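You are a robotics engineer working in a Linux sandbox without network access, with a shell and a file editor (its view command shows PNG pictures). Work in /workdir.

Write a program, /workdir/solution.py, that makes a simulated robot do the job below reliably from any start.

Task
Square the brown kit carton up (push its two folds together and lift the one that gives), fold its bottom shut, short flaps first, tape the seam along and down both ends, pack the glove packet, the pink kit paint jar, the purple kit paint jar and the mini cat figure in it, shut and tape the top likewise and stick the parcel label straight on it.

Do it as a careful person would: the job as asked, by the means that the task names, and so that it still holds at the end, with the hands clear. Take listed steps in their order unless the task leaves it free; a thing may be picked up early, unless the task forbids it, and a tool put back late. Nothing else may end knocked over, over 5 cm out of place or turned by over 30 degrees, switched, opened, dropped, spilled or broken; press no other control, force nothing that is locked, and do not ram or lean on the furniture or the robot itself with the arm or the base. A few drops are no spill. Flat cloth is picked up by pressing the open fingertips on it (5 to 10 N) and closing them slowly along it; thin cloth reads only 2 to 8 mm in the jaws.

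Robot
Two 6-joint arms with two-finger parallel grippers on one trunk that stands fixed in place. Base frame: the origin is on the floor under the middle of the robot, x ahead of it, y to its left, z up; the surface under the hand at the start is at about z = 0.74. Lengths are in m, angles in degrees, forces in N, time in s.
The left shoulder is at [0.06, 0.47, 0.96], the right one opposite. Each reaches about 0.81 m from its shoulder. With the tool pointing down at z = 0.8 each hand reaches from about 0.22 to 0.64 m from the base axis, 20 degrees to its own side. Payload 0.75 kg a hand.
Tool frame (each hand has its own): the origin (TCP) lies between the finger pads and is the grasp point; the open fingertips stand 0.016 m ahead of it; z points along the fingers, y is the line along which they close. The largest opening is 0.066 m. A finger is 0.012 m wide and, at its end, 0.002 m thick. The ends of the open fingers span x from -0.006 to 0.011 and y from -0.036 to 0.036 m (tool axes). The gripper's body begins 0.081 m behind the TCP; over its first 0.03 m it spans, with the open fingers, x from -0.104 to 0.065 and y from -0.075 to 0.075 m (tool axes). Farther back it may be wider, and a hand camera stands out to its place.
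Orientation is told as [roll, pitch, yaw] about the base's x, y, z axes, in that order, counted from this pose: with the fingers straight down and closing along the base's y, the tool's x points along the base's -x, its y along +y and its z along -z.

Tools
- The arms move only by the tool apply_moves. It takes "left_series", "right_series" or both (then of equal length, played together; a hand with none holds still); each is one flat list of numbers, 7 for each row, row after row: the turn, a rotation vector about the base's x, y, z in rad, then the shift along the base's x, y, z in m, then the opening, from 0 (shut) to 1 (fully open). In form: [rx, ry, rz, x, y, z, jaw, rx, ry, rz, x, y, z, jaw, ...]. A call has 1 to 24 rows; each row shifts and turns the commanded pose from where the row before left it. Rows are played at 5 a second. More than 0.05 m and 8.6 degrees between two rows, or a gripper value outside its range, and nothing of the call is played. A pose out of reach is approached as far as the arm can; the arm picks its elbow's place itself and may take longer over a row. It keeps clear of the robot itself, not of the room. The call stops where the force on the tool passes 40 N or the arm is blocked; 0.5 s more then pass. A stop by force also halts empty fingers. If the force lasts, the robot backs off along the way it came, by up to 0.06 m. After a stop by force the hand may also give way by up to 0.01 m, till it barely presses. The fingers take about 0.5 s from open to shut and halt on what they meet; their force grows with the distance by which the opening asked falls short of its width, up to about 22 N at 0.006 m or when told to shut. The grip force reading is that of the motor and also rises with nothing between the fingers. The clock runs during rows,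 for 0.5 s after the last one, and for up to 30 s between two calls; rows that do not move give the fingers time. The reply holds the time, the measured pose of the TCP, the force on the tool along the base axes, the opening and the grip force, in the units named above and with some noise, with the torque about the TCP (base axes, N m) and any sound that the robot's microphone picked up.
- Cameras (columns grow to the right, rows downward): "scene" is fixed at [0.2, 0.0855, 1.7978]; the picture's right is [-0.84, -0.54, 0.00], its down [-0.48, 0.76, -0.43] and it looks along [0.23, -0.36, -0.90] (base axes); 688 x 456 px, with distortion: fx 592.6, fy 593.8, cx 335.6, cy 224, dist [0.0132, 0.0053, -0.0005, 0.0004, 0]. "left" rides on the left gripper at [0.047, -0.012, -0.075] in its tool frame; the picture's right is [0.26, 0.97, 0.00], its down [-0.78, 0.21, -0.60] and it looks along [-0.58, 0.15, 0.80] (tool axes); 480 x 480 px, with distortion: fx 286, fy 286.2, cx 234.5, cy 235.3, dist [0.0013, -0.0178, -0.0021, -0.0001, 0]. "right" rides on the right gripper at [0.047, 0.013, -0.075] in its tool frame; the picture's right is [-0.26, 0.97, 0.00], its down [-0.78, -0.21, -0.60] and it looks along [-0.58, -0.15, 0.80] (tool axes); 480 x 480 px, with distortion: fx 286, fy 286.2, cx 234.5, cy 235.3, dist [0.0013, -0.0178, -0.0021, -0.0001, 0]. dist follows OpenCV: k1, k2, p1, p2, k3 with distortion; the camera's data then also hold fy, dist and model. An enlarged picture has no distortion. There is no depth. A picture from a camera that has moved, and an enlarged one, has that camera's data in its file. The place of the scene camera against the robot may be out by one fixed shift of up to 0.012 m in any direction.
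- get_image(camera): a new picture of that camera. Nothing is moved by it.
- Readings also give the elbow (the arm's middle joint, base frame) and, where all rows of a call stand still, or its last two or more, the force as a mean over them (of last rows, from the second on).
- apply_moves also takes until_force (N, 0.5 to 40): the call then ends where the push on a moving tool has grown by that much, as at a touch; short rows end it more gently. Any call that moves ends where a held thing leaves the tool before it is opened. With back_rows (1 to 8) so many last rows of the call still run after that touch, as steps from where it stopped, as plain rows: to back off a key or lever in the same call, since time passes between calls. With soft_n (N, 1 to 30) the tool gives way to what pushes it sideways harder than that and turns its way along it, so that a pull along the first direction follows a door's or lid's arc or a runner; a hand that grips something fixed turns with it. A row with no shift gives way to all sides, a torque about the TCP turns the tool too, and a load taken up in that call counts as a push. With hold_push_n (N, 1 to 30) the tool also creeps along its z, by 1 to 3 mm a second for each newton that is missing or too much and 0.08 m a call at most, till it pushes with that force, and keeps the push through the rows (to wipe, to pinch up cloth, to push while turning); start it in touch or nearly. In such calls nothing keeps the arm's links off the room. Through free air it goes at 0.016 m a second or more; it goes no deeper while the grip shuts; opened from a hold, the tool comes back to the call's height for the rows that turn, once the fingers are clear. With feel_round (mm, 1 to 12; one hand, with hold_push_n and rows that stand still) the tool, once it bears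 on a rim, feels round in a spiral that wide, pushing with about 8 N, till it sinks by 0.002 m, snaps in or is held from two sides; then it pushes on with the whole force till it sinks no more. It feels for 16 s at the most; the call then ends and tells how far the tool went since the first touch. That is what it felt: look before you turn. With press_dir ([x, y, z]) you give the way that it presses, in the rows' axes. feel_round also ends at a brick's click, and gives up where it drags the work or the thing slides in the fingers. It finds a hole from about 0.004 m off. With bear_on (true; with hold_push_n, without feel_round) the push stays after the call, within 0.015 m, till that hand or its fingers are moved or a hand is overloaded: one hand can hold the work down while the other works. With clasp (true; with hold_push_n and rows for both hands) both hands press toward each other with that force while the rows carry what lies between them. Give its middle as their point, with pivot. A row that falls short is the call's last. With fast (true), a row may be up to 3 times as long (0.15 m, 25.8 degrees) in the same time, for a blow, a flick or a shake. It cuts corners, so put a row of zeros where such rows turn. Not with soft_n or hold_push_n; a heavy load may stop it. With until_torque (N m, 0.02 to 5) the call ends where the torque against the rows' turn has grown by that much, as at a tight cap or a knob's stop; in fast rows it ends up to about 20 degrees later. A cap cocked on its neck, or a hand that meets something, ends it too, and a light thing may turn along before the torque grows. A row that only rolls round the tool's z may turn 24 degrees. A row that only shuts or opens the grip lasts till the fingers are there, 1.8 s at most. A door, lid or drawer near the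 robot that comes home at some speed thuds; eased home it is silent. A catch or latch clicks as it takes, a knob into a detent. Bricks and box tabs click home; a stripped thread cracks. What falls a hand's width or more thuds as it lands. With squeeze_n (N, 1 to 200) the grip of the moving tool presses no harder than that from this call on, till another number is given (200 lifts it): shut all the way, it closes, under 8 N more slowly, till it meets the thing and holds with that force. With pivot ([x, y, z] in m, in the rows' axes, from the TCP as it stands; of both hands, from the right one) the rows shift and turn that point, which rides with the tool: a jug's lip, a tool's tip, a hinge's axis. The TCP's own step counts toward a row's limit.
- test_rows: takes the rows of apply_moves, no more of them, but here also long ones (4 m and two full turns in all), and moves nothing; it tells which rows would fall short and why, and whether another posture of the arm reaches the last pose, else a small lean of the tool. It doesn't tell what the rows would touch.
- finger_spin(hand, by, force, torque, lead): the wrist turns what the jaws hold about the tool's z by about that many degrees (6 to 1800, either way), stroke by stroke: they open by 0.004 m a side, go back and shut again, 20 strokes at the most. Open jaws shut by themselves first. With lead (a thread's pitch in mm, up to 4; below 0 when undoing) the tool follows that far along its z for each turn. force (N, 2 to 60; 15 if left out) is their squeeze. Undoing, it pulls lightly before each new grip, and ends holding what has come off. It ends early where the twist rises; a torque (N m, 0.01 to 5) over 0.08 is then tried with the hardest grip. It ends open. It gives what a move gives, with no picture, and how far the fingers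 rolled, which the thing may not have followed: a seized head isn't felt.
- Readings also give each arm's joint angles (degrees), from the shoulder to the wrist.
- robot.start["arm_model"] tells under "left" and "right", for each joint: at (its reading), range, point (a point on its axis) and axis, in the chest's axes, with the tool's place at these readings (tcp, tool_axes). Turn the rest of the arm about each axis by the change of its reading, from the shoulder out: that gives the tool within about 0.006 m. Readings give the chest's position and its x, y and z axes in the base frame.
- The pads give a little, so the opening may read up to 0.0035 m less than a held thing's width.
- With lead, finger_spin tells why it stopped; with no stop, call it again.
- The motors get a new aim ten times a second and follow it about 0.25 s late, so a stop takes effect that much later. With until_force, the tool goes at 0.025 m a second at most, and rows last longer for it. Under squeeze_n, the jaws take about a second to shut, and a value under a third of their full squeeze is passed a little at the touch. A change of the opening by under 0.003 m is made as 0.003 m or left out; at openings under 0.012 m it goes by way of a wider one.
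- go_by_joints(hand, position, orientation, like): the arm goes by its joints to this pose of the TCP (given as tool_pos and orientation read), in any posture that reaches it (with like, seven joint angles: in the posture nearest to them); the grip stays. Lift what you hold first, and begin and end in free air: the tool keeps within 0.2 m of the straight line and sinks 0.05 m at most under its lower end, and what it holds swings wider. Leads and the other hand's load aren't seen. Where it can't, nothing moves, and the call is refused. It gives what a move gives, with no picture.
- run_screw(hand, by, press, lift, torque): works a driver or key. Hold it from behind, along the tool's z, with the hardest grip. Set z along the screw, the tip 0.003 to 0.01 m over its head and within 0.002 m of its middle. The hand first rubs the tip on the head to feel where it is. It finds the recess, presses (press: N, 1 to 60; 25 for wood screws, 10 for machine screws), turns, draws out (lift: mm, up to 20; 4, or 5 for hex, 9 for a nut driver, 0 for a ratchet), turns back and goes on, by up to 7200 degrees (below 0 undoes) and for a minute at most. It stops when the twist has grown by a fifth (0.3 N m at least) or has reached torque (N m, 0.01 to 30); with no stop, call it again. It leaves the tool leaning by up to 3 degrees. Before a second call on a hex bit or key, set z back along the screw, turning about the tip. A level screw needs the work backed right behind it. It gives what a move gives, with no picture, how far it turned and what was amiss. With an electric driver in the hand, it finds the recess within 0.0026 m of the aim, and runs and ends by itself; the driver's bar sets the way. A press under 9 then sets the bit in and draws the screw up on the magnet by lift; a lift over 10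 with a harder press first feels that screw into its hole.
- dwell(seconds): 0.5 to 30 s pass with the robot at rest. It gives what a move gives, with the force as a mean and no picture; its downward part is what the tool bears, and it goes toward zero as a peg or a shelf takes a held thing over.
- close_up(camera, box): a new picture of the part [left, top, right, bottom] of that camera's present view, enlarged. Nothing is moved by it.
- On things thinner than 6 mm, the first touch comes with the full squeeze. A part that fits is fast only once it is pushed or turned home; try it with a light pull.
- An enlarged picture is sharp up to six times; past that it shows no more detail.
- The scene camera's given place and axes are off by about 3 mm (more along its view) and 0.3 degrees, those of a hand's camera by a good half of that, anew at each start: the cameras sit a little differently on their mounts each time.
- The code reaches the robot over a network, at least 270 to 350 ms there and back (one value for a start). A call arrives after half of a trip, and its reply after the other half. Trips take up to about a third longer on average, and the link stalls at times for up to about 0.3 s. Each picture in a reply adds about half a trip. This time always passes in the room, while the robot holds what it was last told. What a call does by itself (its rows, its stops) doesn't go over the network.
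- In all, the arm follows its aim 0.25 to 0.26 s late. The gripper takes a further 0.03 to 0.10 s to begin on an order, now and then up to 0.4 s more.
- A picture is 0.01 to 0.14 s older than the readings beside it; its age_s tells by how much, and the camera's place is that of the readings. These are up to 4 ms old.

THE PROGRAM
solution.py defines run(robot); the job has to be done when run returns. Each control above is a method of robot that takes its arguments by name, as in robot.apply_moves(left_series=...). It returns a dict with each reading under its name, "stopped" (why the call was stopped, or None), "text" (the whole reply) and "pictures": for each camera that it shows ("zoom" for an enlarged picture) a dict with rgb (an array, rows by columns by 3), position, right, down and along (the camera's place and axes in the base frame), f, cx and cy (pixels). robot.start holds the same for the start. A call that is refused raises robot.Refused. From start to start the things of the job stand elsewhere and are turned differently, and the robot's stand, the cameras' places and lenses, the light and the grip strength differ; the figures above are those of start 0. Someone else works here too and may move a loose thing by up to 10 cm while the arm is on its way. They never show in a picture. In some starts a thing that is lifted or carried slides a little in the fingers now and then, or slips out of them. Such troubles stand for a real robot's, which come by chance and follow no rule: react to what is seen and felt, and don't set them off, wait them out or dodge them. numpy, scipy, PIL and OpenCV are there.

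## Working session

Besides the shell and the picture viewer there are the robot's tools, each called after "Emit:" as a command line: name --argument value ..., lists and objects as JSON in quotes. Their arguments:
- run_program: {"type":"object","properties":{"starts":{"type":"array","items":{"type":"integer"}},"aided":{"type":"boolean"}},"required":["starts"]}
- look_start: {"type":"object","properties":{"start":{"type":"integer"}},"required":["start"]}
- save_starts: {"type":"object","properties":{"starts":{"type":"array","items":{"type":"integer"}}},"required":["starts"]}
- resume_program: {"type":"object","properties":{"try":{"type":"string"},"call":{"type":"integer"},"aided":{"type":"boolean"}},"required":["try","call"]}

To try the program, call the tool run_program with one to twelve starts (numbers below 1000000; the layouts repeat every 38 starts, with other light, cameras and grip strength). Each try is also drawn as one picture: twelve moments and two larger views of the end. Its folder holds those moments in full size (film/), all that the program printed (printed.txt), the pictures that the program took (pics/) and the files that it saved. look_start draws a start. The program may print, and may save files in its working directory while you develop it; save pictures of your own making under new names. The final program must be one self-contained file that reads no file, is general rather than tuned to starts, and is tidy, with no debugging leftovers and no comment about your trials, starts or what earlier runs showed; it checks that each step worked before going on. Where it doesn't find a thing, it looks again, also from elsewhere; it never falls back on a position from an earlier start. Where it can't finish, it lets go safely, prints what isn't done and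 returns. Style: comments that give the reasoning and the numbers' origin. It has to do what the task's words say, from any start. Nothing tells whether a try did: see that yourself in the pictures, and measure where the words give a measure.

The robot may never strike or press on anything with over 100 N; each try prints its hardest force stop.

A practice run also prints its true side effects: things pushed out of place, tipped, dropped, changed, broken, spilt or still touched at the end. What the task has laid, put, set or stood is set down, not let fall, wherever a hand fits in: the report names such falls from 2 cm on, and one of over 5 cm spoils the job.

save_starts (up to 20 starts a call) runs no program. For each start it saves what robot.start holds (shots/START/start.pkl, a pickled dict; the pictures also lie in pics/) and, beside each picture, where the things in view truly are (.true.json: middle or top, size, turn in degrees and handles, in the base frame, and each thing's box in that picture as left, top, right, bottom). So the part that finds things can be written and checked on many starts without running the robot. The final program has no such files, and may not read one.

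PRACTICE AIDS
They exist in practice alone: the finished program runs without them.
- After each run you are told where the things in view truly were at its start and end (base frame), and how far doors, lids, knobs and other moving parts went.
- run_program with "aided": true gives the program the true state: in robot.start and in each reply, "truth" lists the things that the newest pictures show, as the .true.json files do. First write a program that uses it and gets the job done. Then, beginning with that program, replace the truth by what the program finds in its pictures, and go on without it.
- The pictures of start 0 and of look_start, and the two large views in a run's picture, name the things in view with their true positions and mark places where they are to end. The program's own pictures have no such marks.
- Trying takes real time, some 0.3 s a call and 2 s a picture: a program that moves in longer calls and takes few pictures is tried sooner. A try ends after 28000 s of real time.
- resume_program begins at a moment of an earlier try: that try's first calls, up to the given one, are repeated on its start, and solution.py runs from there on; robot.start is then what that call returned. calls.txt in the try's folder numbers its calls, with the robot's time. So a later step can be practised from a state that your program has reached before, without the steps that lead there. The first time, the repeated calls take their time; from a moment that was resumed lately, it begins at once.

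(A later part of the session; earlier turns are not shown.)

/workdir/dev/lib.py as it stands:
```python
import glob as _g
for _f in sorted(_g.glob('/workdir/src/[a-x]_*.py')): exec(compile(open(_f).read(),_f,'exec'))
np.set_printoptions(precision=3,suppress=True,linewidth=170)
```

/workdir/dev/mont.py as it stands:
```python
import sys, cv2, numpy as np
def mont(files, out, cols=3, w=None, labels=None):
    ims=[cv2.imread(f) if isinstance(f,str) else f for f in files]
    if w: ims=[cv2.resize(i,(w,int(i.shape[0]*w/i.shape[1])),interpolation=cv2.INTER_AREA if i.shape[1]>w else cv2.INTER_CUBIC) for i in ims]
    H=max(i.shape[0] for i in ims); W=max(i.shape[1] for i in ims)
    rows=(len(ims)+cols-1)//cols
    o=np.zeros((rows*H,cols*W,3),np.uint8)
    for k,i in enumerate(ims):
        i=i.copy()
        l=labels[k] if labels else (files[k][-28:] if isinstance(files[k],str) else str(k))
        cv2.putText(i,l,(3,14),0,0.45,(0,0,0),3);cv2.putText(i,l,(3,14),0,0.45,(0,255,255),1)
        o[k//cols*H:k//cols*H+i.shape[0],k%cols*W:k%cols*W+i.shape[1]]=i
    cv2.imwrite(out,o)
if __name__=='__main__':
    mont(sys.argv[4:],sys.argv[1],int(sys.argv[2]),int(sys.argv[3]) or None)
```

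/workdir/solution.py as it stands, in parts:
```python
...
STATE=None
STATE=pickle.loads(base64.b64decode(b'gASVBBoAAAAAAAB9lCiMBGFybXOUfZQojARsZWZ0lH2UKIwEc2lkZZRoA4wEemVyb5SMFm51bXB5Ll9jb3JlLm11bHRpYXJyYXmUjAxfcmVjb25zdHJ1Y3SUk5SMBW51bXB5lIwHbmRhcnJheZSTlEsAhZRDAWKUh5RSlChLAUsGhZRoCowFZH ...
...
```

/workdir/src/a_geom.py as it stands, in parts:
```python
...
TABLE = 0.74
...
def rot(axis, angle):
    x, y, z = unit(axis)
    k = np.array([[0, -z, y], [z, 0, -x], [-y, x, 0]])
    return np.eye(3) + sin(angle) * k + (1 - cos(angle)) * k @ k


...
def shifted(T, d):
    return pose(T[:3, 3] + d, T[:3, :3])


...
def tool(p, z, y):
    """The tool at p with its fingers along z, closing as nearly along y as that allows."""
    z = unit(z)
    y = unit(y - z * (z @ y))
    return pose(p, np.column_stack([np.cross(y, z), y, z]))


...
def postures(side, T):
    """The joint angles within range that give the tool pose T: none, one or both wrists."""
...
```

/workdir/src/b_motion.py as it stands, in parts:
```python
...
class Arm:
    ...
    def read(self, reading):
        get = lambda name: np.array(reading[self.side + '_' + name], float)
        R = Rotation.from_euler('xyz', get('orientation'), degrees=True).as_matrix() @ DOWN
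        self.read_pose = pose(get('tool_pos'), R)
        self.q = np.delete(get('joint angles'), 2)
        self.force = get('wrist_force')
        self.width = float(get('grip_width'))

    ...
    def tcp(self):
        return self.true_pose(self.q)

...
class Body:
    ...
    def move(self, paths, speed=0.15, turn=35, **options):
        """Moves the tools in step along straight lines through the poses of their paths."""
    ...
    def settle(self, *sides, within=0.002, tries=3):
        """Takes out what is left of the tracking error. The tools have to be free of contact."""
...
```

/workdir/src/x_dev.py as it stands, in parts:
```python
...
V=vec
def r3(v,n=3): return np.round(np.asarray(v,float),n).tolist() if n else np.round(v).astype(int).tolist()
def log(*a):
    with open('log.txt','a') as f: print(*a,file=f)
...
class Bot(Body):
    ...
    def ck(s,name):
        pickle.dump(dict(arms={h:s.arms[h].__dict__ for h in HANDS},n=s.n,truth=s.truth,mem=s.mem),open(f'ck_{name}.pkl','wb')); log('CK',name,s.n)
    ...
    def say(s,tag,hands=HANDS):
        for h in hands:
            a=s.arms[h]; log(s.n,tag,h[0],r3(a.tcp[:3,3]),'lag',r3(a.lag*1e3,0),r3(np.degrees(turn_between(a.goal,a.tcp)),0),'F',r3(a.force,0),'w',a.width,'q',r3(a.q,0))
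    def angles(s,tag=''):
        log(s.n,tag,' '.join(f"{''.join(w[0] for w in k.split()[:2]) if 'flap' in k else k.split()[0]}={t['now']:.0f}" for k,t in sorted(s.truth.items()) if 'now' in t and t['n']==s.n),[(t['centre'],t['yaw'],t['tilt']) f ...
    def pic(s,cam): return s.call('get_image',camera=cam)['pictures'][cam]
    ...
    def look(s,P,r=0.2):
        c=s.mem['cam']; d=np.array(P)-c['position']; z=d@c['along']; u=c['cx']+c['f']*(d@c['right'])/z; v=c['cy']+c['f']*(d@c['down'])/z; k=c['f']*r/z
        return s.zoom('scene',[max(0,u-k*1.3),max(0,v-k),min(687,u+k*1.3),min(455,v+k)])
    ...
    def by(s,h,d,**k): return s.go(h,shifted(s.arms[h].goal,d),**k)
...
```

```bash
cd /workdir; cat src/c_vision.py src/x_dev.py; cat exp/e13.py; cat dev/mk.py dev/last.sh
```

```text
# ---------------------------------------------------------------- cameras


def nudge(p, about=np.zeros(3)):
    """A small correction: a shift p[:3] in mm and a turn p[3:] in degrees about a point."""
    R = spin(p[3:])
    return pose(p[:3] / 1000 + about - R @ about, R)


def camera_pose(picture):
    axes = np.column_stack([picture[name] for name in ('right', 'down', 'along')])
    return pose(picture['position'], Rotation.from_matrix(axes).as_matrix())


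class View:
    """A picture freed of distortion, with the camera's pose as the robot gave it."""

    def __init__(self, picture):
        f = picture['f']
        self.K = np.array([[f, 0, picture['cx']], [0, picture.get('fy', f), picture['cy']], [0, 0, 1]])
        rgb = np.asarray(picture['rgb'], np.float32)
        if picture.get('dist') is not None:
            rgb = cv2.undistort(rgb, self.K, np.array(picture['dist'], float))
        self.rgb = rgb
        self.given = self.T = camera_pose(picture)
        self.side = None  # the hand that carries the camera
        self.free = np.ones(rgb.shape[:2], np.float32)  # 0 where the robot hides the room

    def pixels(self, points, T=None):
        local = at(inv(self.T if T is None else T), points)
        return (local[..., :2] / np.maximum(local[..., 2:], 0.005)) * np.diag(self.K)[:2] + self.K[:2, 2]

    def rays(self, pixels):
        xy = (np.asarray(pixels, float) - self.K[:2, 2]) / np.diag(self.K)[:2]
        return np.concatenate([xy, np.ones(xy.shape[:-1] + (1,))], -1) @ self.T[:3, :3].T

    def on_level(self, pixels, z):
        rays = self.rays(pixels)
        return self.T[:3, 3] + rays * ((z - self.T[2, 3]) / rays[..., 2:])

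    def hide(self, points, margin=6):
        """Marks the convex hull of these points as hidden."""
        hull = cv2.convexHull(np.clip(self.pixels(points), -3000, 3000).astype(np.int32))
        cv2.fillConvexPoly(self.free, hull, 0)
        cv2.polylines(self.free, [hull], True, 0, 2 * margin)


def sample(image, pixels):
    """The image's values at pixels given as a table; 0 beyond its border."""
    pixels = np.asarray(pixels, np.float32)
    return cv2.remap(image, pixels[..., 0], pixels[..., 1], cv2.INTER_LINEAR)


def finger_points(width):
    """The corners of each finger in the tool's frame: a thin triangle, 12 mm wide at its end."""
    return [np.array([[x, sign * (width / 2 + y), z] for z, xs, ys in ((0.016, (-0.006, 0.008), (0, 0.003)),
                                                                       (-0.06, (-0.024, 0.024), (0, 0.022)))
                      for x in xs for y in ys]) for sign in (-1, 1)]


def edge_points(edges, step=0.008):
    """Points along edges (from, to), each with a second point that gives the edge's direction."""
    rows = []
    for a, b in edges:
        a, b = np.asarray(a, float), np.asarray(b, float)
        count = max(2, int(norm(b - a) / step))
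        rows += [(p, p + 0.002 * unit(b - a)) for p in a + np.outer((np.arange(count) + 0.5) / count, b - a)]
    return np.array(rows)


def find_steps(view, image, points, reach, least):
    """Looks across each edge, within reach pixels, for where the image falls most steeply.

    Seen from the camera, an edge runs with its bright side on the left. Gives which points had
    such a step, the pixels where it lies and the edges' normals in the picture."""
    here, ahead = view.pixels(points[:, 0]), view.pixels(points[:, 1])
    along = (ahead - here) / np.maximum(np.linalg.norm(ahead - here, axis=1, keepdims=True), 1e-9)
    normal = np.column_stack([-along[:, 1], along[:, 0]])
    offsets = np.arange(-reach - 2, reach + 2.1, 0.5)
    line = here[:, None] + offsets[None, :, None] * normal[:, None]
    profile = np.mean([sample(image, line + k * along[:, None]) for k in (-1.5, 0, 1.5)], 0)
    profile = ndimage.gaussian_filter1d(profile, 1.5, axis=1)
    free = ndimage.minimum_filter1d(sample(view.free, line), 9, axis=1)[:, 3:-3] > 0.99
    fall = np.where(free, profile[:, :-6] - profile[:, 6:], 0)
    best = np.argmax(fall[:, 1:-1] * (1 - 0.3 * (offsets[4:-4] / reach) ** 2), axis=1) + 1
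    a, b, c = (fall[np.arange(len(best)), best + k] for k in (-1, 0, 1))
    found = (b > least) & (b >= a) & (b >= c) & (a > 0) & (c > 0) & free[:, free.shape[1] // 2]
    offset = offsets[3:-3][best] + 0.25 * (a - c) / np.minimum(a - 2 * b + c, -1e-9)
    return found, here + offset[:, None] * normal, normal


import pickle,warnings,base64
warnings.simplefilter('ignore')
V=vec
def r3(v,n=3): return np.round(np.asarray(v,float),n).tolist() if n else np.round(v).astype(int).tolist()
def log(*a):
    with open('log.txt','a') as f: print(*a,file=f)
def rpy(p,o): return pose(p,Rotation.from_euler('xyz',o,degrees=True).as_matrix()@DOWN)
class Bot(Body):
    def __init__(s,robot,state=None):
        Body.__init__(s,robot); s.n=0; s.truth={}; s.mem={}; s.shots=[]
        if state:
            for h in HANDS:
                s.arms[h].__dict__.update(state['arms'][h])
                if s.arms[h].base.shape!=(4,4): s.arms[h].base=np.eye(4)
            s.n,s.truth,s.mem=state['n'],state['truth'],state['mem']
        else: s.mem['cam']={k:v for k,v in robot.start['pictures']['scene'].items() if k!='rgb'}
        s.note(robot.start)
    def usecal(s):
        for h in HANDS: s.arms[h].__dict__.update(CAL[h])
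    def note(s,r):
        seen=set()
        for t in r.get('truth',[]):
            k=t['name'].replace('brown kit carton ','')
            while k in seen: k+='2'
            seen.add(k); s.truth[k]=dict(t,n=s.n)
    def ck(s,name):
        pickle.dump(dict(arms={h:s.arms[h].__dict__ for h in HANDS},n=s.n,truth=s.truth,mem=s.mem),open(f'ck_{name}.pkl','wb')); log('CK',name,s.n)
    def call(s,name,**k):
        r=Body.call(s,name,**k); s.n+=1; s.note(r); s.last=r
        extra=[l for l in r['text'].split('\n') if not l.startswith(('left_','right_','chest','t:','taken')) and 'joints allow' not in l and 'of its own' not in l and 'so far' not in l and l!=r['stopped']]
        if extra or r['stopped']: log(s.n,name,'!!',r['stopped'],extra)
        for c,p in (r.get('pictures') or {}).items():
            pickle.dump(dict(pic=p,cam=k.get('camera'),q={h:s.arms[h].q for h in HANDS},w={h:s.arms[h].width for h in HANDS},read={h:s.arms[h].read_pose for h in HANDS},truth=r.get('truth'),tag=getattr(s,'tag','')),open(f'shot_{s.n:03d}.pkl','wb'))
        return r
    def say(s,tag,hands=HANDS):
        for h in hands:
            a=s.arms[h]; log(s.n,tag,h[0],r3(a.tcp[:3,3]),'lag',r3(a.lag*1e3,0),r3(np.degrees(turn_between(a.goal,a.tcp)),0),'F',r3(a.force,0),'w',a.width,'q',r3(a.q,0))
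    def angles(s,tag=''):
        log(s.n,tag,' '.join(f"{''.join(w[0] for w in k.split()[:2]) if 'flap' in k else k.split()[0]}={t['now']:.0f}" for k,t in sorted(s.truth.items()) if 'now' in t and t['n']==s.n),[(t['centre'],t['yaw'],t['tilt']) for k,t in s.truth.items() if k=='brown kit carton' and t['n']==s.n])
    def pic(s,cam): return s.call('get_image',camera=cam)['pictures'][cam]
    def zoom(s,cam,box): return s.call('close_up',camera=cam,box=[int(b) for b in box])['pictures']['zoom']
    def look(s,P,r=0.2):
        c=s.mem['cam']; d=np.array(P)-c['position']; z=d@c['along']; u=c['cx']+c['f']*(d@c['right'])/z; v=c['cy']+c['f']*(d@c['down'])/z; k=c['f']*r/z
        return s.zoom('scene',[max(0,u-k*1.3),max(0,v-k),min(687,u+k*1.3),min(455,v+k)])
    def go(s,h,T,jaw=None,**k): return s.move({h:T},jaws=None if jaw is None else {h:jaw},**k)
    def by(s,h,d,**k): return s.go(h,shifted(s.arms[h].goal,d),**k)
    def jgo(s,jaws=None,**T):
        q={h:s.arms[h].joints_for(t) if t.shape==(4,4) else t for h,t in T.items()}
        for h in q: assert q[h] is not None,(h,T[h])
        return s.swing(q,jaws=jaws)
    def touch(s,h,step=0.004,n=10,d=-Z):
        a=s.arms[h]; l0=a.lag@d
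        for i in range(n):
            s.by(h,d*step)
            if l0-a.lag@d>0.0065: break
        s.say('touch',[h]); s.by(h,-d*(l0-a.lag@d-0.003))
def view_pose(h,c,target,up):
    sg=1 if h=='right' else -1
    al=unit([-0.58,-0.15*sg,0.80]); ri=unit([-0.26*sg,0.97,0]); ri=unit(ri-al*(al@ri)); dn=np.cross(al,ri)
    a=unit(np.array(target,float)-c); d=unit(np.array(up,float)-a*(a@np.array(up,float))); r=np.cross(d,a)
    R=np.column_stack([r,d,a])@np.column_stack([ri,dn,al]).T
    return pose(np.array(c)-R@V(0.047,0.013*sg,-0.075),R)
def gun_frame(c,yaw):
    R=rot(Z,yaw); return pose(V(c[0],c[1],0.769)+R@V(0.0365,0.009,0),R)
ROLLER=V(0.105,-0.060,0)
def gun_at(roller,s,phi):
    s=unit(s); h=s*cos(phi)+Z*sin(phi); w=np.cross(Z,s)
    R=np.column_stack([-h,np.cross(w,-h),w]); return pose(np.array(roller)-R@ROLLER,R)
def run(robot):
    b=Bot(robot,STATE); b.usecal()
    yaw=-90; e=rot(Z,yaw)@X; t=np.cross(Z,e); O=V(0.474,-0.105,TABLE)-0.11*e; C=O+0.185*e
    def P(a,z,c=0): return O+a*e+z*Z+c*t
    def W(tag): b.say(tag,['right']); log('    ',r3(b.left.force,0),r3(b.left.lag*1e3,0),r3(b.left.tcp[:3,3]-L[:3,3],4)); b.angles()
    def hand(tip,z,y,c):
        T=tool(tip,z,y); return shifted(T,-T[:3,:3]@V(*c))
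    L=hand(P(0.12,0.0,-0.127),-Z+0.36*e+0.25*t,t,(0.008,0,0.016)); R=hand(P(0.385,0.0,-0.012),-Z-0.25*e,-t,(0.008,0,0.016))
    b.jump('left',shifted(L,0.06*Z-0.012*t)); b.jump('right',shifted(R,0.1*Z)); b.grip('left',0)
    b.move({'left':shifted(L,0.007*Z-0.012*t),'right':shifted(R,0.012*Z)}); b.settle(*HANDS); b.say('settled')
    b.by('left',t*0.018,speed=0.02); W('edge'); b.pic('left')
    b.by('left',-Z*0.018,speed=0.03); W('pin'); b.touch('right'); b.pic('left'); b.ck('pin')
    b.by('right',-e*0.010,speed=0.03); W('push')
    for a in range(5):
        ok=b.by('right',Z*0.007-e*0.004,speed=0.03); W(f'a{a}'); b.ck(f'a{a}')
    b.look(C)
"""mk.py exp/file.py [run_dir ckname]: builds solution.py from src/[a-w]*.py + the dev helpers + an experiment"""
import sys,pickle,base64,glob
src=''.join(open(f).read() for f in sorted(glob.glob('src/[a-w]_*.py')))+open('src/x_dev.py').read()+'\nSTATE=None\n'
if len(sys.argv)>2:
    d=glob.glob(f'runs/{sys.argv[2]}*')[0]
    st=pickle.load(open(f'{d}/ck_{sys.argv[3]}.pkl','rb'))
    src+=f'STATE=pickle.loads(base64.b64decode({base64.b64encode(pickle.dumps(st))!r}))\n'
    print('resume',d,'call',st['n'])
import os
src+='CAL=pickle.loads(base64.b64decode(%r))\n'%base64.b64encode(open('dev/cal35.pkl','rb').read())
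open('solution.py','w').write(src+open(sys.argv[1]).read())
#!/bin/bash
# last.sh cols width [from] : log + montage of the newest run's own pictures
d=$(ls -d runs/* | sort | tail -1); echo $d; cat $d/log.txt | cut -c1-260 | tail -${LINES_:-60}
f=$(ls $d/pics/*.png | grep -v /000_ | tail -n ${3:-12}); [ -n "$f" ] && python3 dev/mont.py v/a.png $1 $2 $f
```

```bash
cd /workdir; cat runs/024_start35/log.txt | cut -c1-220; cat > exp/e14.py <<'EOF'
def run(robot):
    b=Bot(robot,STATE)
    yaw=-90; e=rot(Z,yaw)@X; t=np.cross(Z,e); O=V(0.474,-0.105,TABLE)-0.11*e; C=O+0.185*e
    def P(a,z,c=0): return O+a*e+z*Z+c*t
    def W(tag): b.say(tag,['right']); log('    ',r3(b.left.force,0),r3(b.left.lag*1e3,0),r3(b.left.tcp[:3,3],4)); b.angles()
    def hand(tip,z,y,c):
        T=tool(tip,z,y); return shifted(T,-T[:3,:3]@V(*c))
    b.pic('left')
    R=hand(P(0.382,0.0,-0.02),-Z-0.8*e,e,(0.003,-0.033,0.016))
    log(r3(R[:3,3]),r3(R[:3,0]),r3(R[:3,1]))
    b.by('right',Z*0.04); b.move({'right':shifted(R,0.02*Z)}); b.settle('right'); b.say('settled')
    b.by('right',-Z*0.028,speed=0.03); W('down'); b.pic('right'); b.ck('down')
    b.by('right',-e*0.02,speed=0.03); W('in'); b.pic('right'); b.ck('in')
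    for a in range(5):
        ok=b.by('right',Z*0.008-e*0.002,speed=0.03); W(f'a{a}'); b.ck(f'a{a}')
    b.look(C); b.pic('left'); b.pic('right')
EOF
python3 dev/mk.py exp/e14.py 024 pin; ls runs/024_start35
```

```text
32 settled l [0.33, -0.117, 0.763] lag [-1, 0, -2] [0, 0, -1] F [0, 0, 2] w 0.0 q [66, 58, 56, -4, 41, -21]
32 settled r [0.461, -0.376, 0.77] lag [-1, 0, 0] [0, 0, 0] F [8, 1, -4] w 0.0659 q [8, 31, 107, 17, 43, -102]
33 edge r [0.461, -0.376, 0.77] lag [-1, 0, 0] [0, 0, 0] F [6, -1, -5] w 0.0659 q [8, 31, 107, 17, 43, -101]
     [-8, 16, 4] [-1, -1, 1] [0.005, -0.0005, 0.0083]
33  bb=0 bt=0 back=178 fb=0 lb=0 left=2 rb=-0 rt=-0 right=2 []
35 pin r [0.461, -0.376, 0.77] lag [-1, 0, 1] [0, 0, 0] F [5, 1, -5] w 0.0659 q [8, 31, 107, 17, 43, -101]
     [-7, 11, 12] [4, -6, 16] [0.0102, -0.0061, 0.005]
35  bb=0 bt=0 back=178 fb=-0 lb=0 left=2 rb=-0 rt=-0 right=2 []
38 touch r [0.464, -0.376, 0.765] lag [2, 0, 8] [0, -1, 0] F [-8, -3, 16] w 0.0655 q [8, 32, 107, 18, 42, -103]
CK pin 40
41 push r [0.469, -0.373, 0.77] lag [7, -7, 8] [0, -2, 0] F [-6, -8, 3] w 0.0659 q [9, 32, 106, 17, 42, -101]
     [-5, 12, 11] [5, -7, 17] [0.0113, -0.0074, 0.0056]
41  bb=0 back=178 fb=-0 lb=0 left=2 rb=-0 rt=-0 right=2 [([0.482, -0.108, 0.742], -89.0, 0)]
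42 a0 r [0.465, -0.365, 0.771] lag [3, -2, 2] [-1, -1, 0] F [1, -2, -4] w 0.0659 q [10, 32, 106, 16, 42, -100]
     [-6, 10, 11] [5, -7, 15] [0.0111, -0.0071, 0.0044]
42  bb=0 bt=0 back=178 fb=-0 lb=0 left=2 rb=-0 rt=-0 right=2 [([0.483, -0.107, 0.742], -88.0, 0)]
CK a0 42
43 a1 r [0.464, -0.358, 0.777] lag [2, 0, 2] [0, 0, 0] F [1, -1, -6] w 0.0659 q [10, 31, 106, 17, 43, -99]
     [-5, 9, 12] [5, -8, 16] [0.0114, -0.0075, 0.0051]
43  bb=0 bt=0 back=178 fb=-0 lb=0 left=2 rb=-0 rt=-0 right=2 [([0.483, -0.107, 0.742], -88.0, 0)]
CK a1 43
44 a2 r [0.465, -0.354, 0.784] lag [3, 0, 2] [0, 0, 0] F [1, 0, -6] w 0.0659 q [11, 30, 106, 16, 44, -98]
     [-5, 9, 11] [5, -8, 16] [0.0114, -0.0075, 0.0051]
44  bb=0 bt=0 back=178 fb=-0 lb=0 left=2 rb=-0 rt=-0 right=2 [([0.483, -0.107, 0.742], -88.0, 0)]
CK a2 44
45 a3 r [0.464, -0.351, 0.79] lag [2, -1, 0] [0, 0, 0] F [0, 0, -6] w 0.0659 q [12, 29, 105, 16, 45, -97]
     [-5, 9, 12] [5, -8, 16] [0.0114, -0.0075, 0.0051]
45  bb=0 bt=0 back=178 fb=-0 lb=0 left=2 rb=-0 rt=-0 right=2 [([0.483, -0.107, 0.742], -88.0, 0)]
CK a3 45
46 a4 r [0.464, -0.347, 0.798] lag [2, -1, 1] [0, 0, 0] F [0, 0, -6] w 0.0659 q [12, 28, 105, 15, 46, -96]
     [-5, 9, 11] [5, -8, 16] [0.0114, -0.0075, 0.0051]
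46  bb=0 bt=0 back=178 fb=-0 lb=0 left=2 rb=-0 rt=-0 right=2 [([0.483, -0.107, 0.742], -88.0, 0)]
CK a4 46
resume runs/024_start35 call 40
calls.txt
ck_a0.pkl
ck_a1.pkl
ck_a2.pkl
ck_a3.pkl
ck_a4.pkl
ck_pin.pkl
film
film.png
log.txt
pics
printed.txt
shot_034.pkl
shot_040.pkl
shot_047.pkl
solution.py
```

Emit:
resume_program --try "024_start35" --call 40 --aided true

```text
start 35: the program crashed; ended at 77 s after 2 calls; force stops 0; side effects: kit carton front bottom is still touched; kit carton left bottom is still touched; picture: runs/025_start35/film.png
truly, at the start (base frame, m): brown kit carton middle [0.474, -0.105, 0.742], turned -90.0 degrees; glove packet middle [0.44, 0.348, 0.753], turned 91.0 degrees; brown kit carton inside top [0.429, -0.105, 0.818], turned -90.0 degrees; kit paint jar middle [0.566, 0.042, 0.765], turned 7.0 degrees; kit paint jar middle [0.497, 0.235, 0.765], turned 35.0 degrees; mini cat figure middle [0.352, 0.304, 0.778], turned -99.0 degrees; parcel label middle [0.594, 0.195, 0.815], turned -90.0 degrees; brown kit carton left bottom flap middle [0.389, -0.07, 0.748], turned to 0.0 degrees (shut 90.0, open 0.0); brown kit carton front bottom flap middle [0.385, -0.105, 0.742], turned to 0.0 degrees (shut 90.0, open 0.0); label feeder middle [0.62, 0.195, 0.777], turned -90.0 degrees; brown kit carton back bottom flap middle [0.385, -0.255, 0.751], turned to 0.0 degrees (shut 90.0, open 0.0); brown kit carton left wall middle [0.474, -0.07, 0.748], turned to 2.0 degrees (shut 90.0, open 0.0); brown kit carton back wall middle [0.474, -0.255, 0.751], turned to 178.0 degrees (shut 90.0, open 0.0); brown kit carton left top flap middle [0.559, -0.07, 0.748], turned to 0.0 degrees (shut 90.0, open 0.0)
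truly, at the end (base frame, m): brown kit carton middle [0.482, -0.111, 0.742], turned -90.0 degrees; glove packet middle [0.44, 0.348, 0.753], turned 91.0 degrees; brown kit carton inside top [0.437, -0.111, 0.819], turned -90.0 degrees; kit paint jar middle [0.566, 0.042, 0.765], turned 7.0 degrees; kit paint jar middle [0.497, 0.235, 0.765], turned 35.0 degrees; mini cat figure middle [0.352, 0.304, 0.778], turned -99.0 degrees; parcel label middle [0.594, 0.195, 0.815], turned -90.0 degrees; brown kit carton front bottom flap middle [0.393, -0.111, 0.742], turned to -0.0 degrees (shut 90.0, open 0.0); brown kit carton left bottom flap middle [0.397, -0.076, 0.748], turned to 0.3 degrees (shut 90.0, open 0.0); brown kit carton right wall middle [0.483, -0.296, 0.744], turned to 2.0 degrees (shut 90.0, open 0.0); brown kit carton right bottom flap middle [0.398, -0.296, 0.744], turned to -0.0 degrees (shut 90.0, open 0.0); brown kit carton back wall middle [0.482, -0.261, 0.751], turned to 178.0 degrees (shut 90.0, open 0.0); brown kit carton left wall middle [0.482, -0.076, 0.748], turned to 2.0 degrees (shut 90.0, open 0.0); brown kit carton back bottom flap middle [0.394, -0.261, 0.751], turned to 0.0 degrees (shut 90.0, open 0.0); brown kit carton right top flap middle [0.567, -0.295, 0.744], turned to -0.0 degrees (shut 90.0, open 0.0); red tape gun middle [0.488, -0.526, 0.769], turned 10.0 degrees
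truly, parts that move: brown kit carton left bottom flap turns from 90 (shut) to 0 (open) degrees: 0 at the start, 0 to 0.5 on the way, 0.3 at the end; brown kit carton front bottom flap turns from 90 (shut) to 0 (open) degrees: 0 at the start, -0.1 to 0 on the way, -0 at the end; brown kit carton back bottom flap turns from 90 (shut) to 0 (open) degrees: 0 at the start, 0 to 0 on the way, 0 at the end; brown kit carton left wall turns from 90 (shut) to 0 (open) degrees: 2 at the start, 2 to 2 on the way, 2 at the end; brown kit carton back wall turns from 90 (shut) to 0 (open) degrees: 178 at the start, 178 to 178 on the way, 178 at the end; brown kit carton left top flap turns from 90 (shut) to 0 (open) degrees: 0 at the start, 0 to 0 on the way, 0 at the end; brown kit carton right bottom flap turns from 90 (shut) to 0 (open) degrees: -0 at the start, -0 to -0 on the way, -0 at the end; brown kit carton right wall turns from 90 (shut) to 0 (open) degrees: 2 at the start, 2 to 2 on the way, 2 at the end
Traceback (most recent call last):
  File "solution.py", line 481, in run
    b.by('right',Z*0.04); b.move({'right':shifted(R,0.02*Z)}); b.settle('right'); b.say('settled')
                          ~~~~~~^^^^^^^^^^^^^^^^^^^^^^^^^^^^^
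  File "solution.py", line 265, in move
    raise Trouble(f'the {side} hand cannot reach {np.round(T[:3, 3], 2)}')
<run_path>.Trouble: the right hand cannot reach [ 0.45 -0.41  0.75]
```

```bash
cd /workdir; dev/last.sh 3 480 6
```

```text
runs/025_start35
[0.451, -0.413, 0.732] [1.0, 0.0, 0.0] [0.0, -0.781, -0.625]
```

View /workdir/v/a.png

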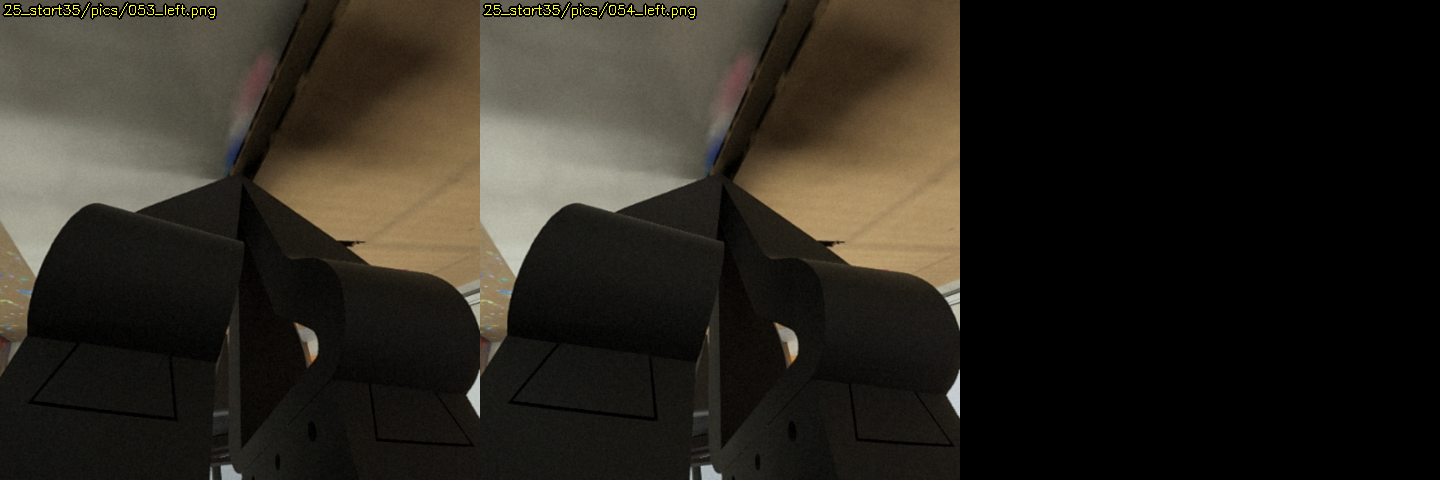

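```bash
cd /workdir; sed -i 's/O=V(0.474,-0.105,TABLE)/O=V(0.482,-0.111,TABLE)/; s/-Z-0.8\*e,e,(0.003,-0.033,0.016))/-Z-0.7*e,-e,(0.003,-0.033,0.016))/' exp/e14.py; python3 dev/mk.py exp/e14.py 024 pin; python3 - <<'EOF'
exec(open('/workdir/dev/lib.py').read())
e=-Y
for y in (e,-e):
    T=tool(V(0.46,-0.39,0.78),-Z-0.7*e,y); print(r3(T[:3,:3]),[r3(q,0) for q in postures('right',T)])
EOF
```

```text
resume runs/024_start35 call 40
[[1.0, 0.0, 0.0], [0.0, -0.819, 0.573], [0.0, -0.573, -0.819]] [[-5, 33, 108, 46, 52, 142], [-5, 33, 108, -134, -52, -38]]
[[-1.0, 0.0, 0.0], [0.0, 0.819, 0.573], [0.0, 0.573, -0.819]] [[-5, 33, 108, 46, 52, -38], [-5, 33, 108, -134, -52, 142]]
```

Emit:
resume_program --try "024_start35" --call 40 --aided true

```text
start 35: the program ran to its end; ended at 94 s after 15 calls; force stops 1, the hardest at 44 N; side effects: kit carton front bottom is still touched; picture: runs/026_start35/film.png
truly, at the start (base frame, m): brown kit carton middle [0.474, -0.105, 0.742], turned -90.0 degrees; glove packet middle [0.44, 0.348, 0.753], turned 91.0 degrees; brown kit carton inside top [0.429, -0.105, 0.818], turned -90.0 degrees; kit paint jar middle [0.566, 0.042, 0.765], turned 7.0 degrees; kit paint jar middle [0.497, 0.235, 0.765], turned 35.0 degrees; mini cat figure middle [0.352, 0.304, 0.778], turned -99.0 degrees; parcel label middle [0.594, 0.195, 0.815], turned -90.0 degrees; brown kit carton left bottom flap middle [0.389, -0.07, 0.748], turned to 0.0 degrees (shut 90.0, open 0.0); brown kit carton front bottom flap middle [0.385, -0.105, 0.742], turned to 0.0 degrees (shut 90.0, open 0.0); label feeder middle [0.62, 0.195, 0.777], turned -90.0 degrees; brown kit carton back bottom flap middle [0.385, -0.255, 0.751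], turned to 0.0 degrees (shut 90.0, open 0.0); brown kit carton left wall middle [0.474, -0.07, 0.748], turned to 2.0 degrees (shut 90.0, open 0.0); brown kit carton back wall middle [0.474, -0.255, 0.751], turned to 178.0 degrees (shut 90.0, open 0.0); brown kit carton left top flap middle [0.559, -0.07, 0.748], turned to 0.0 degrees (shut 90.0, open 0.0)
truly, at the end (base frame, m): brown kit carton middle [0.482, -0.112, 0.742], turned -90.0 degrees; glove packet middle [0.44, 0.348, 0.753], turned 91.0 degrees; brown kit carton inside top [0.438, -0.112, 0.819], turned -90.0 degrees; kit paint jar middle [0.566, 0.042, 0.765], turned 7.0 degrees; kit paint jar middle [0.497, 0.235, 0.765], turned 35.0 degrees; mini cat figure middle [0.352, 0.304, 0.778], turned -99.0 degrees; parcel label middle [0.594, 0.195, 0.815], turned -90.0 degrees; brown kit carton front bottom flap middle [0.394, -0.112, 0.742], turned to -0.0 degrees (shut 90.0, open 0.0); brown kit carton left bottom flap middle [0.397, -0.077, 0.748], turned to 0.3 degrees (shut 90.0, open 0.0); brown kit carton right wall middle [0.483, -0.297, 0.744], turned to 2.0 degrees (shut 90.0, open 0.0); brown kit carton back wall middle [0.483, -0.262, 0.751], turned to 178.0 degrees (shut 90.0, open 0.0); brown kit carton right bottom flap middle [0.398, -0.297, 0.744], turned to -0.0 degrees (shut 90.0, open 0.0); brown kit carton right top flap middle [0.568, -0.296, 0.744], turned to -0.0 degrees (shut 90.0, open 0.0); brown kit carton left wall middle [0.482, -0.077, 0.748], turned to 2.0 degrees (shut 90.0, open 0.0); brown kit carton back bottom flap middle [0.394, -0.262, 0.751], turned to 0.0 degrees (shut 90.0, open 0.0); brown kit carton back top flap middle [0.572, -0.261, 0.751], turned to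 0.0 degrees (shut 90.0, open 0.0)
truly, parts that move: brown kit carton left bottom flap turns from 90 (shut) to 0 (open) degrees: 0 at the start, 0 to 0.3 on the way, 0.3 at the end; brown kit carton front bottom flap turns from 90 (shut) to 0 (open) degrees: 0 at the start, -0.1 to 0 on the way, -0 at the end; brown kit carton back bottom flap turns from 90 (shut) to 0 (open) degrees: 0 at the start, 0 to 0 on the way, 0 at the end; brown kit carton left wall turns from 90 (shut) to 0 (open) degrees: 2 at the start, 2 to 2 on the way, 2 at the end; brown kit carton back wall turns from 90 (shut) to 0 (open) degrees: 178 at the start, 178 to 178 on the way, 178 at the end; brown kit carton left top flap turns from 90 (shut) to 0 (open) degrees: 0 at the start, 0 to 0 on the way, 0 at the end; brown kit carton right wall turns from 90 (shut) to 0 (open) degrees: 2 at the start, 2 to 2 on the way, 2 at the end; brown kit carton right bottom flap turns from 90 (shut) to 0 (open) degrees: -0 at the start, -0 to -0 on the way, -0 at the end
```

```bash
cd /workdir; dev/last.sh 3 480 6
```

```text
runs/026_start35
[0.465, -0.365, 0.772] [-1.0, -0.0, 0.0] [-0.0, 0.819, 0.573]
43 settled l [0.354, -0.125, 0.762] lag [4, -8, 16] [-2, -1, 0] F [-5, 6, 11] w 0.0 q [64, 61, 50, -3, 41, -22]
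43 settled r [0.465, -0.366, 0.794] lag [0, -1, 2] [0, 0, 0] F [3, 0, 2] w 0.0659 q [0, 32, 107, 43, 53, -37]
44 down r [0.466, -0.366, 0.774] lag [1, -1, 10] [0, 0, -1] F [-19, -6, 26] w 0.0645 q [0, 35, 106, 44, 51, -39]
     [-2, 3, 8] [4, -8, 16] [0.3538, -0.1256, 0.7626]
44  bb=0 bt=0 back=178 fb=-0 lb=0 left=2 rb=-0 rt=-0 right=2 [([0.482, -0.111, 0.742], -90.0, 0)]
CK down 45
46 apply_moves !! stopped in row 4 (right hand): the force on the tool passed its limit at 44 N (the readings are from after the stop); the commanded pose is now the measured one []
46 in r [0.467, -0.366, 0.774] lag [0, 0, 0] [0, 0, 0] F [-2, 1, 3] w 0.0655 q [0, 35, 106, 45, 51, -37]
     [0, -2, 4] [5, -9, 16] [0.3539, -0.1259, 0.7627]
46  bb=0 bt=0 back=178 fb=-0 lb=0 left=2 rb=-0 rt=-0 right=2 [([0.482, -0.111, 0.742], -90.0, 0)]
CK in 47
48 a0 r [0.471, -0.364, 0.789] lag [4, 0, 7] [0, -1, 0] F [1, 0, -6] w 0.0659 q [0, 33, 106, 44, 52, -36]
     [-2, 4, 1] [4, -9, 16] [0.3538, -0.1263, 0.7629]
48  bb=0 bt=0 back=178 fb=-0 lb=0 left=2 rb=-0 rt=-0 right=2 [([0.482, -0.112, 0.742], -90.0, 0)]
CK a0 48
49 a1 r [0.472, -0.362, 0.798] lag [5, 0, 7] [0, -1, 0] F [3, 0, -5] w 0.0659 q [1, 32, 106, 44, 52, -35]
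     [-1, 3, 0] [4, -9, 16] [0.3538, -0.1263, 0.7629]
49  bb=0 bt=0 back=178 fb=-0 lb=0 left=2 rb=-0 rt=-0 right=2 [([0.482, -0.112, 0.742], -90.0, 0)]
CK a1 49
50 a2 r [0.472, -0.36, 0.804] lag [5, -1, 6] [0, -1, 0] F [4, -1, -6] w 0.0659 q [1, 31, 106, 43, 53, -34]
     [-2, 1, 0] [4, -9, 16] [0.3538, -0.1263, 0.7629]
50  bb=0 bt=0 back=178 fb=-0 lb=0 left=2 rb=-0 rt=-0 right=2 [([0.482, -0.112, 0.742], -90.0, 0)]
CK a2 50
51 a3 r [0.471, -0.358, 0.813] lag [4, 0, 7] [0, -1, 0] F [3, 0, -5] w 0.0659 q [1, 30, 106, 43, 54, -33]
     [-1, 2, 0] [4, -9, 16] [0.3537, -0.126, 0.7627]
51  bb=0 bt=0 back=178 fb=-0 lb=0 left=2 rb=-0 rt=-0 right=2 [([0.482, -0.112, 0.742], -90.0, 0)]
CK a3 51
52 a4 r [0.471, -0.357, 0.82] lag [4, -1, 6] [0, -1, 0] F [-1, 0, -6] w 0.0659 q [1, 29, 106, 42, 55, -32]
     [0, 2, 0] [4, -9, 16] [0.3537, -0.126, 0.7627]
52  bb=0 bt=0 back=178 fb=-0 lb=0 left=2 rb=-0 rt=-0 right=2 [([0.482, -0.112, 0.742], -90.0, 0)]
CK a4 52
```

View /workdir/v/a.png

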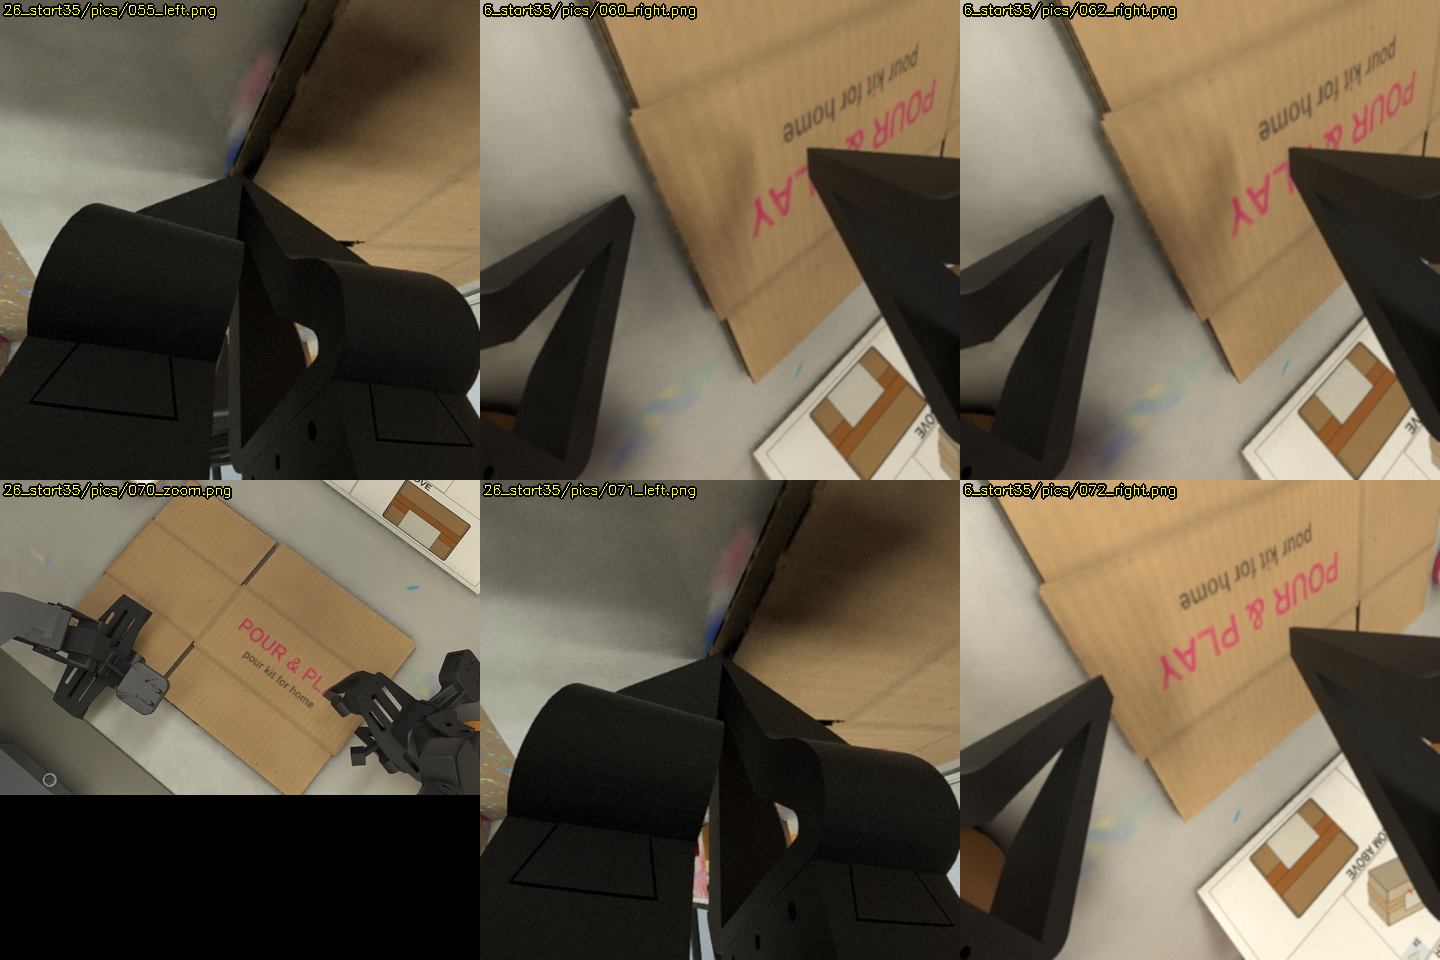

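```bash
cd /workdir; cat > exp/e14.py <<'EOF'
def run(robot):
    b=Bot(robot,STATE)
    yaw=-90; e=rot(Z,yaw)@X; t=np.cross(Z,e); O=V(0.482,-0.111,TABLE)-0.11*e; C=O+0.185*e
    def P(a,z,c=0): return O+a*e+z*Z+c*t
    def W(tag): b.say(tag,['right']); log('    ',r3(b.left.force,0),r3(b.left.lag*1e3,0),r3(b.left.tcp[:3,3],4)); b.angles()
    b.pic('right')
    b.by('right',Z*0.0105,speed=0.03); W('up')
    for a in range(3):
        b.by('right',-e*0.008,speed=0.03); W('in'); b.pic('right'); b.ck(f'in{a}')
    for a in range(5):
        ok=b.by('right',Z*0.008-e*0.002,speed=0.03); W(f'a{a}'); b.ck(f'a{a}')
    b.look(C); b.pic('left'); b.pic('right')
EOF
python3 dev/mk.py exp/e14.py 026 down
```

```text
resume runs/026_start35 call 45
```

Emit:
resume_program --try "026_start35" --call 45 --aided true

```text
start 35: the program ran to its end; ended at 99 s after 16 calls; force stops 0; side effects: none; picture: runs/027_start35/film.png
truly, at the start (base frame, m): brown kit carton middle [0.474, -0.105, 0.742], turned -90.0 degrees; glove packet middle [0.44, 0.348, 0.753], turned 91.0 degrees; brown kit carton inside top [0.429, -0.105, 0.818], turned -90.0 degrees; kit paint jar middle [0.566, 0.042, 0.765], turned 7.0 degrees; kit paint jar middle [0.497, 0.235, 0.765], turned 35.0 degrees; mini cat figure middle [0.352, 0.304, 0.778], turned -99.0 degrees; parcel label middle [0.594, 0.195, 0.815], turned -90.0 degrees; brown kit carton left bottom flap middle [0.389, -0.07, 0.748], turned to 0.0 degrees (shut 90.0, open 0.0); brown kit carton front bottom flap middle [0.385, -0.105, 0.742], turned to 0.0 degrees (shut 90.0, open 0.0); label feeder middle [0.62, 0.195, 0.777], turned -90.0 degrees; brown kit carton back bottom flap middle [0.385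, -0.255, 0.751], turned to 0.0 degrees (shut 90.0, open 0.0); brown kit carton left wall middle [0.474, -0.07, 0.748], turned to 2.0 degrees (shut 90.0, open 0.0); brown kit carton back wall middle [0.474, -0.255, 0.751], turned to 178.0 degrees (shut 90.0, open 0.0); brown kit carton left top flap middle [0.559, -0.07, 0.748], turned to 0.0 degrees (shut 90.0, open 0.0)
truly, at the end (base frame, m): brown kit carton middle [0.487, -0.092, 0.742], turned -90.0 degrees; glove packet middle [0.44, 0.348, 0.753], turned 91.0 degrees; brown kit carton inside top [0.442, -0.092, 0.818], turned -90.0 degrees; kit paint jar middle [0.566, 0.042, 0.765], turned 7.0 degrees; kit paint jar middle [0.497, 0.235, 0.765], turned 35.0 degrees; mini cat figure middle [0.352, 0.304, 0.778], turned -99.0 degrees; parcel label middle [0.594, 0.195, 0.815], turned -90.0 degrees; brown kit carton front bottom flap middle [0.398, -0.092, 0.742], turned to 0.0 degrees (shut 90.0, open 0.0); brown kit carton left bottom flap middle [0.402, -0.057, 0.748], turned to 0.3 degrees (shut 90.0, open 0.0); brown kit carton right wall middle [0.487, -0.277, 0.744], turned to 2.0 degrees (shut 90.0, open 0.0); brown kit carton right bottom flap middle [0.402, -0.277, 0.744], turned to -0.0 degrees (shut 90.0, open 0.0); brown kit carton back wall middle [0.487, -0.242, 0.751], turned to 178.0 degrees (shut 90.0, open 0.0); brown kit carton back bottom flap middle [0.398, -0.242, 0.751], turned to 0.1 degrees (shut 90.0, open 0.0); brown kit carton right top flap middle [0.572, -0.277, 0.745], turned to 0.4 degrees (shut 90.0, open 0.0); brown kit carton left wall middle [0.487, -0.057, 0.748], turned to 2.0 degrees (shut 90.0, open 0.0); brown kit carton back top flap middle [0.576, -0.242, 0.751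], turned to -0.0 degrees (shut 90.0, open 0.0)
truly, parts that move: brown kit carton left bottom flap turns from 90 (shut) to 0 (open) degrees: 0 at the start, 0 to 1.5 on the way, 0.3 at the end; brown kit carton front bottom flap turns from 90 (shut) to 0 (open) degrees: 0 at the start, -1.1 to 0 on the way, 0 at the end; brown kit carton back bottom flap turns from 90 (shut) to 0 (open) degrees: 0 at the start, 0 to 0.1 on the way, 0.1 at the end; brown kit carton left wall turns from 90 (shut) to 0 (open) degrees: 2 at the start, 2 to 4.7 on the way, 2 at the end; brown kit carton back wall turns from 90 (shut) to 0 (open) degrees: 178 at the start, 175.3 to 178 on the way, 178 at the end; brown kit carton left top flap turns from 90 (shut) to 0 (open) degrees: 0 at the start, 0 to 0 on the way, 0 at the end; brown kit carton right wall turns from 90 (shut) to 0 (open) degrees: 2 at the start, 2 to 4.7 on the way, 2 at the end; brown kit carton right bottom flap turns from 90 (shut) to 0 (open) degrees: -0 at the start, -0 to -0 on the way, -0 at the end
```

```bash
cd /workdir; dev/last.sh 3 480 6
```

```text
runs/027_start35
47 up r [0.465, -0.366, 0.776] lag [0, -1, 1] [0, 0, 0] F [9, 0, -7] w 0.0659 q [0, 35, 107, 44, 51, -39]
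     [-5, 7, 13] [4, -8, 16] [0.3538, -0.1256, 0.7626]
47  bb=0 bt=0 back=178 fb=-0 lb=0 left=2 rb=-0 rt=-0 right=2 [([0.482, -0.111, 0.742], -90.0, 0)]
48 in r [0.464, -0.358, 0.775] lag [-1, 0, 1] [0, 0, 0] F [4, 0, -4] w 0.0659 q [1, 35, 107, 44, 51, -38]
     [-3, 4, 12] [4, -8, 16] [0.3538, -0.1256, 0.7626]
48  bb=0 bt=0 back=178 fb=-0 lb=0 left=2 rb=-0 rt=-0 right=2 [([0.482, -0.111, 0.742], -90.0, 0)]
CK in0 49
50 in r [0.465, -0.351, 0.775] lag [0, -2, 1] [0, 0, -1] F [2, -3, -3] w 0.0659 q [2, 35, 107, 45, 50, -38]
     [-2, 3, 11] [4, -8, 16] [0.3538, -0.1256, 0.7626]
50  bb=0 bt=0 back=178 fb=-0 lb=0 left=2 rb=-0 rt=-0 right=2 [([0.482, -0.111, 0.742], -90.0, 0)]
CK in1 51
52 in r [0.469, -0.35, 0.775] lag [4, -9, 1] [-1, -1, -1] F [1, -7, -2] w 0.0659 q [3, 35, 107, 45, 49, -38]
     [-3, 5, 12] [5, -8, 16] [0.3548, -0.1251, 0.7626]
52  bb=0 bt=0 back=178 fb=-0 lb=0 left=2 rb=-0 rt=-0 right=2 [([0.483, -0.109, 0.742], -89.0, 0)]
CK in2 53
54 a0 r [0.469, -0.35, 0.781] lag [4, -11, -2] [-1, -1, -1] F [8, -7, -7] w 0.0659 q [3, 34, 107, 44, 50, -37]
     [-5, 6, 14] [6, -8, 17] [0.355, -0.1255, 0.7632]
54  bb=0 bt=0 back=178 fb=-1 lb=1 left=2 rb=-0 rt=-0 right=2 [([0.483, -0.109, 0.749], -89.0, 3)]
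CK a0 54
55 a1 r [0.468, -0.349, 0.787] lag [3, -12, -4] [-1, 0, -1] F [5, -9, -9] w 0.0659 q [3, 33, 107, 44, 50, -35]
     [-4, 7, 14] [5, -8, 17] [0.3539, -0.1257, 0.7631]
55  bb=0 bt=0 back=178 fb=-1 lb=2 left=2 rb=-0 rt=-0 right=2 [([0.482, -0.109, 0.757], -89.0, 6)]
CK a1 55
56 a2 r [0.469, -0.349, 0.796] lag [4, -13, -3] [-1, -1, -1] F [6, -9, -8] w 0.0659 q [3, 32, 107, 43, 51, -34]
     [-4, 4, 12] [5, -8, 17] [0.3539, -0.1257, 0.7631]
56  bb=0 bt=0 back=178 fb=-1 lb=2 left=2 rb=-0 rt=-0 right=2 [([0.481, -0.108, 0.769], -88.0, 12)]
CK a2 56
57 a3 r [0.469, -0.347, 0.805] lag [4, -14, -2] [-1, -1, -1] F [2, -11, -7] w 0.0659 q [3, 31, 106, 42, 52, -33]
     [-3, 5, 11] [5, -8, 17] [0.3539, -0.1257, 0.7631]
57  bb=0 bt=0 back=178 fb=-1 lb=1 left=2 rb=-0 rt=-0 right=2 [([0.479, -0.107, 0.78], -88.0, 17)]
CK a3 57
58 a4 r [0.466, -0.333, 0.813] lag [1, -2, -1] [0, 0, 0] F [1, -1, -6] w 0.0659 q [5, 30, 106, 42, 53, -31]
     [-2, 3, 10] [4, -7, 13] [0.3532, -0.1243, 0.759]
58  bb=0 bt=0 back=175 fb=-1 lb=1 left=5 rb=-0 rt=-0 right=5 [([0.487, -0.092, 0.75], -90.0, 4)]
CK a4 58
```

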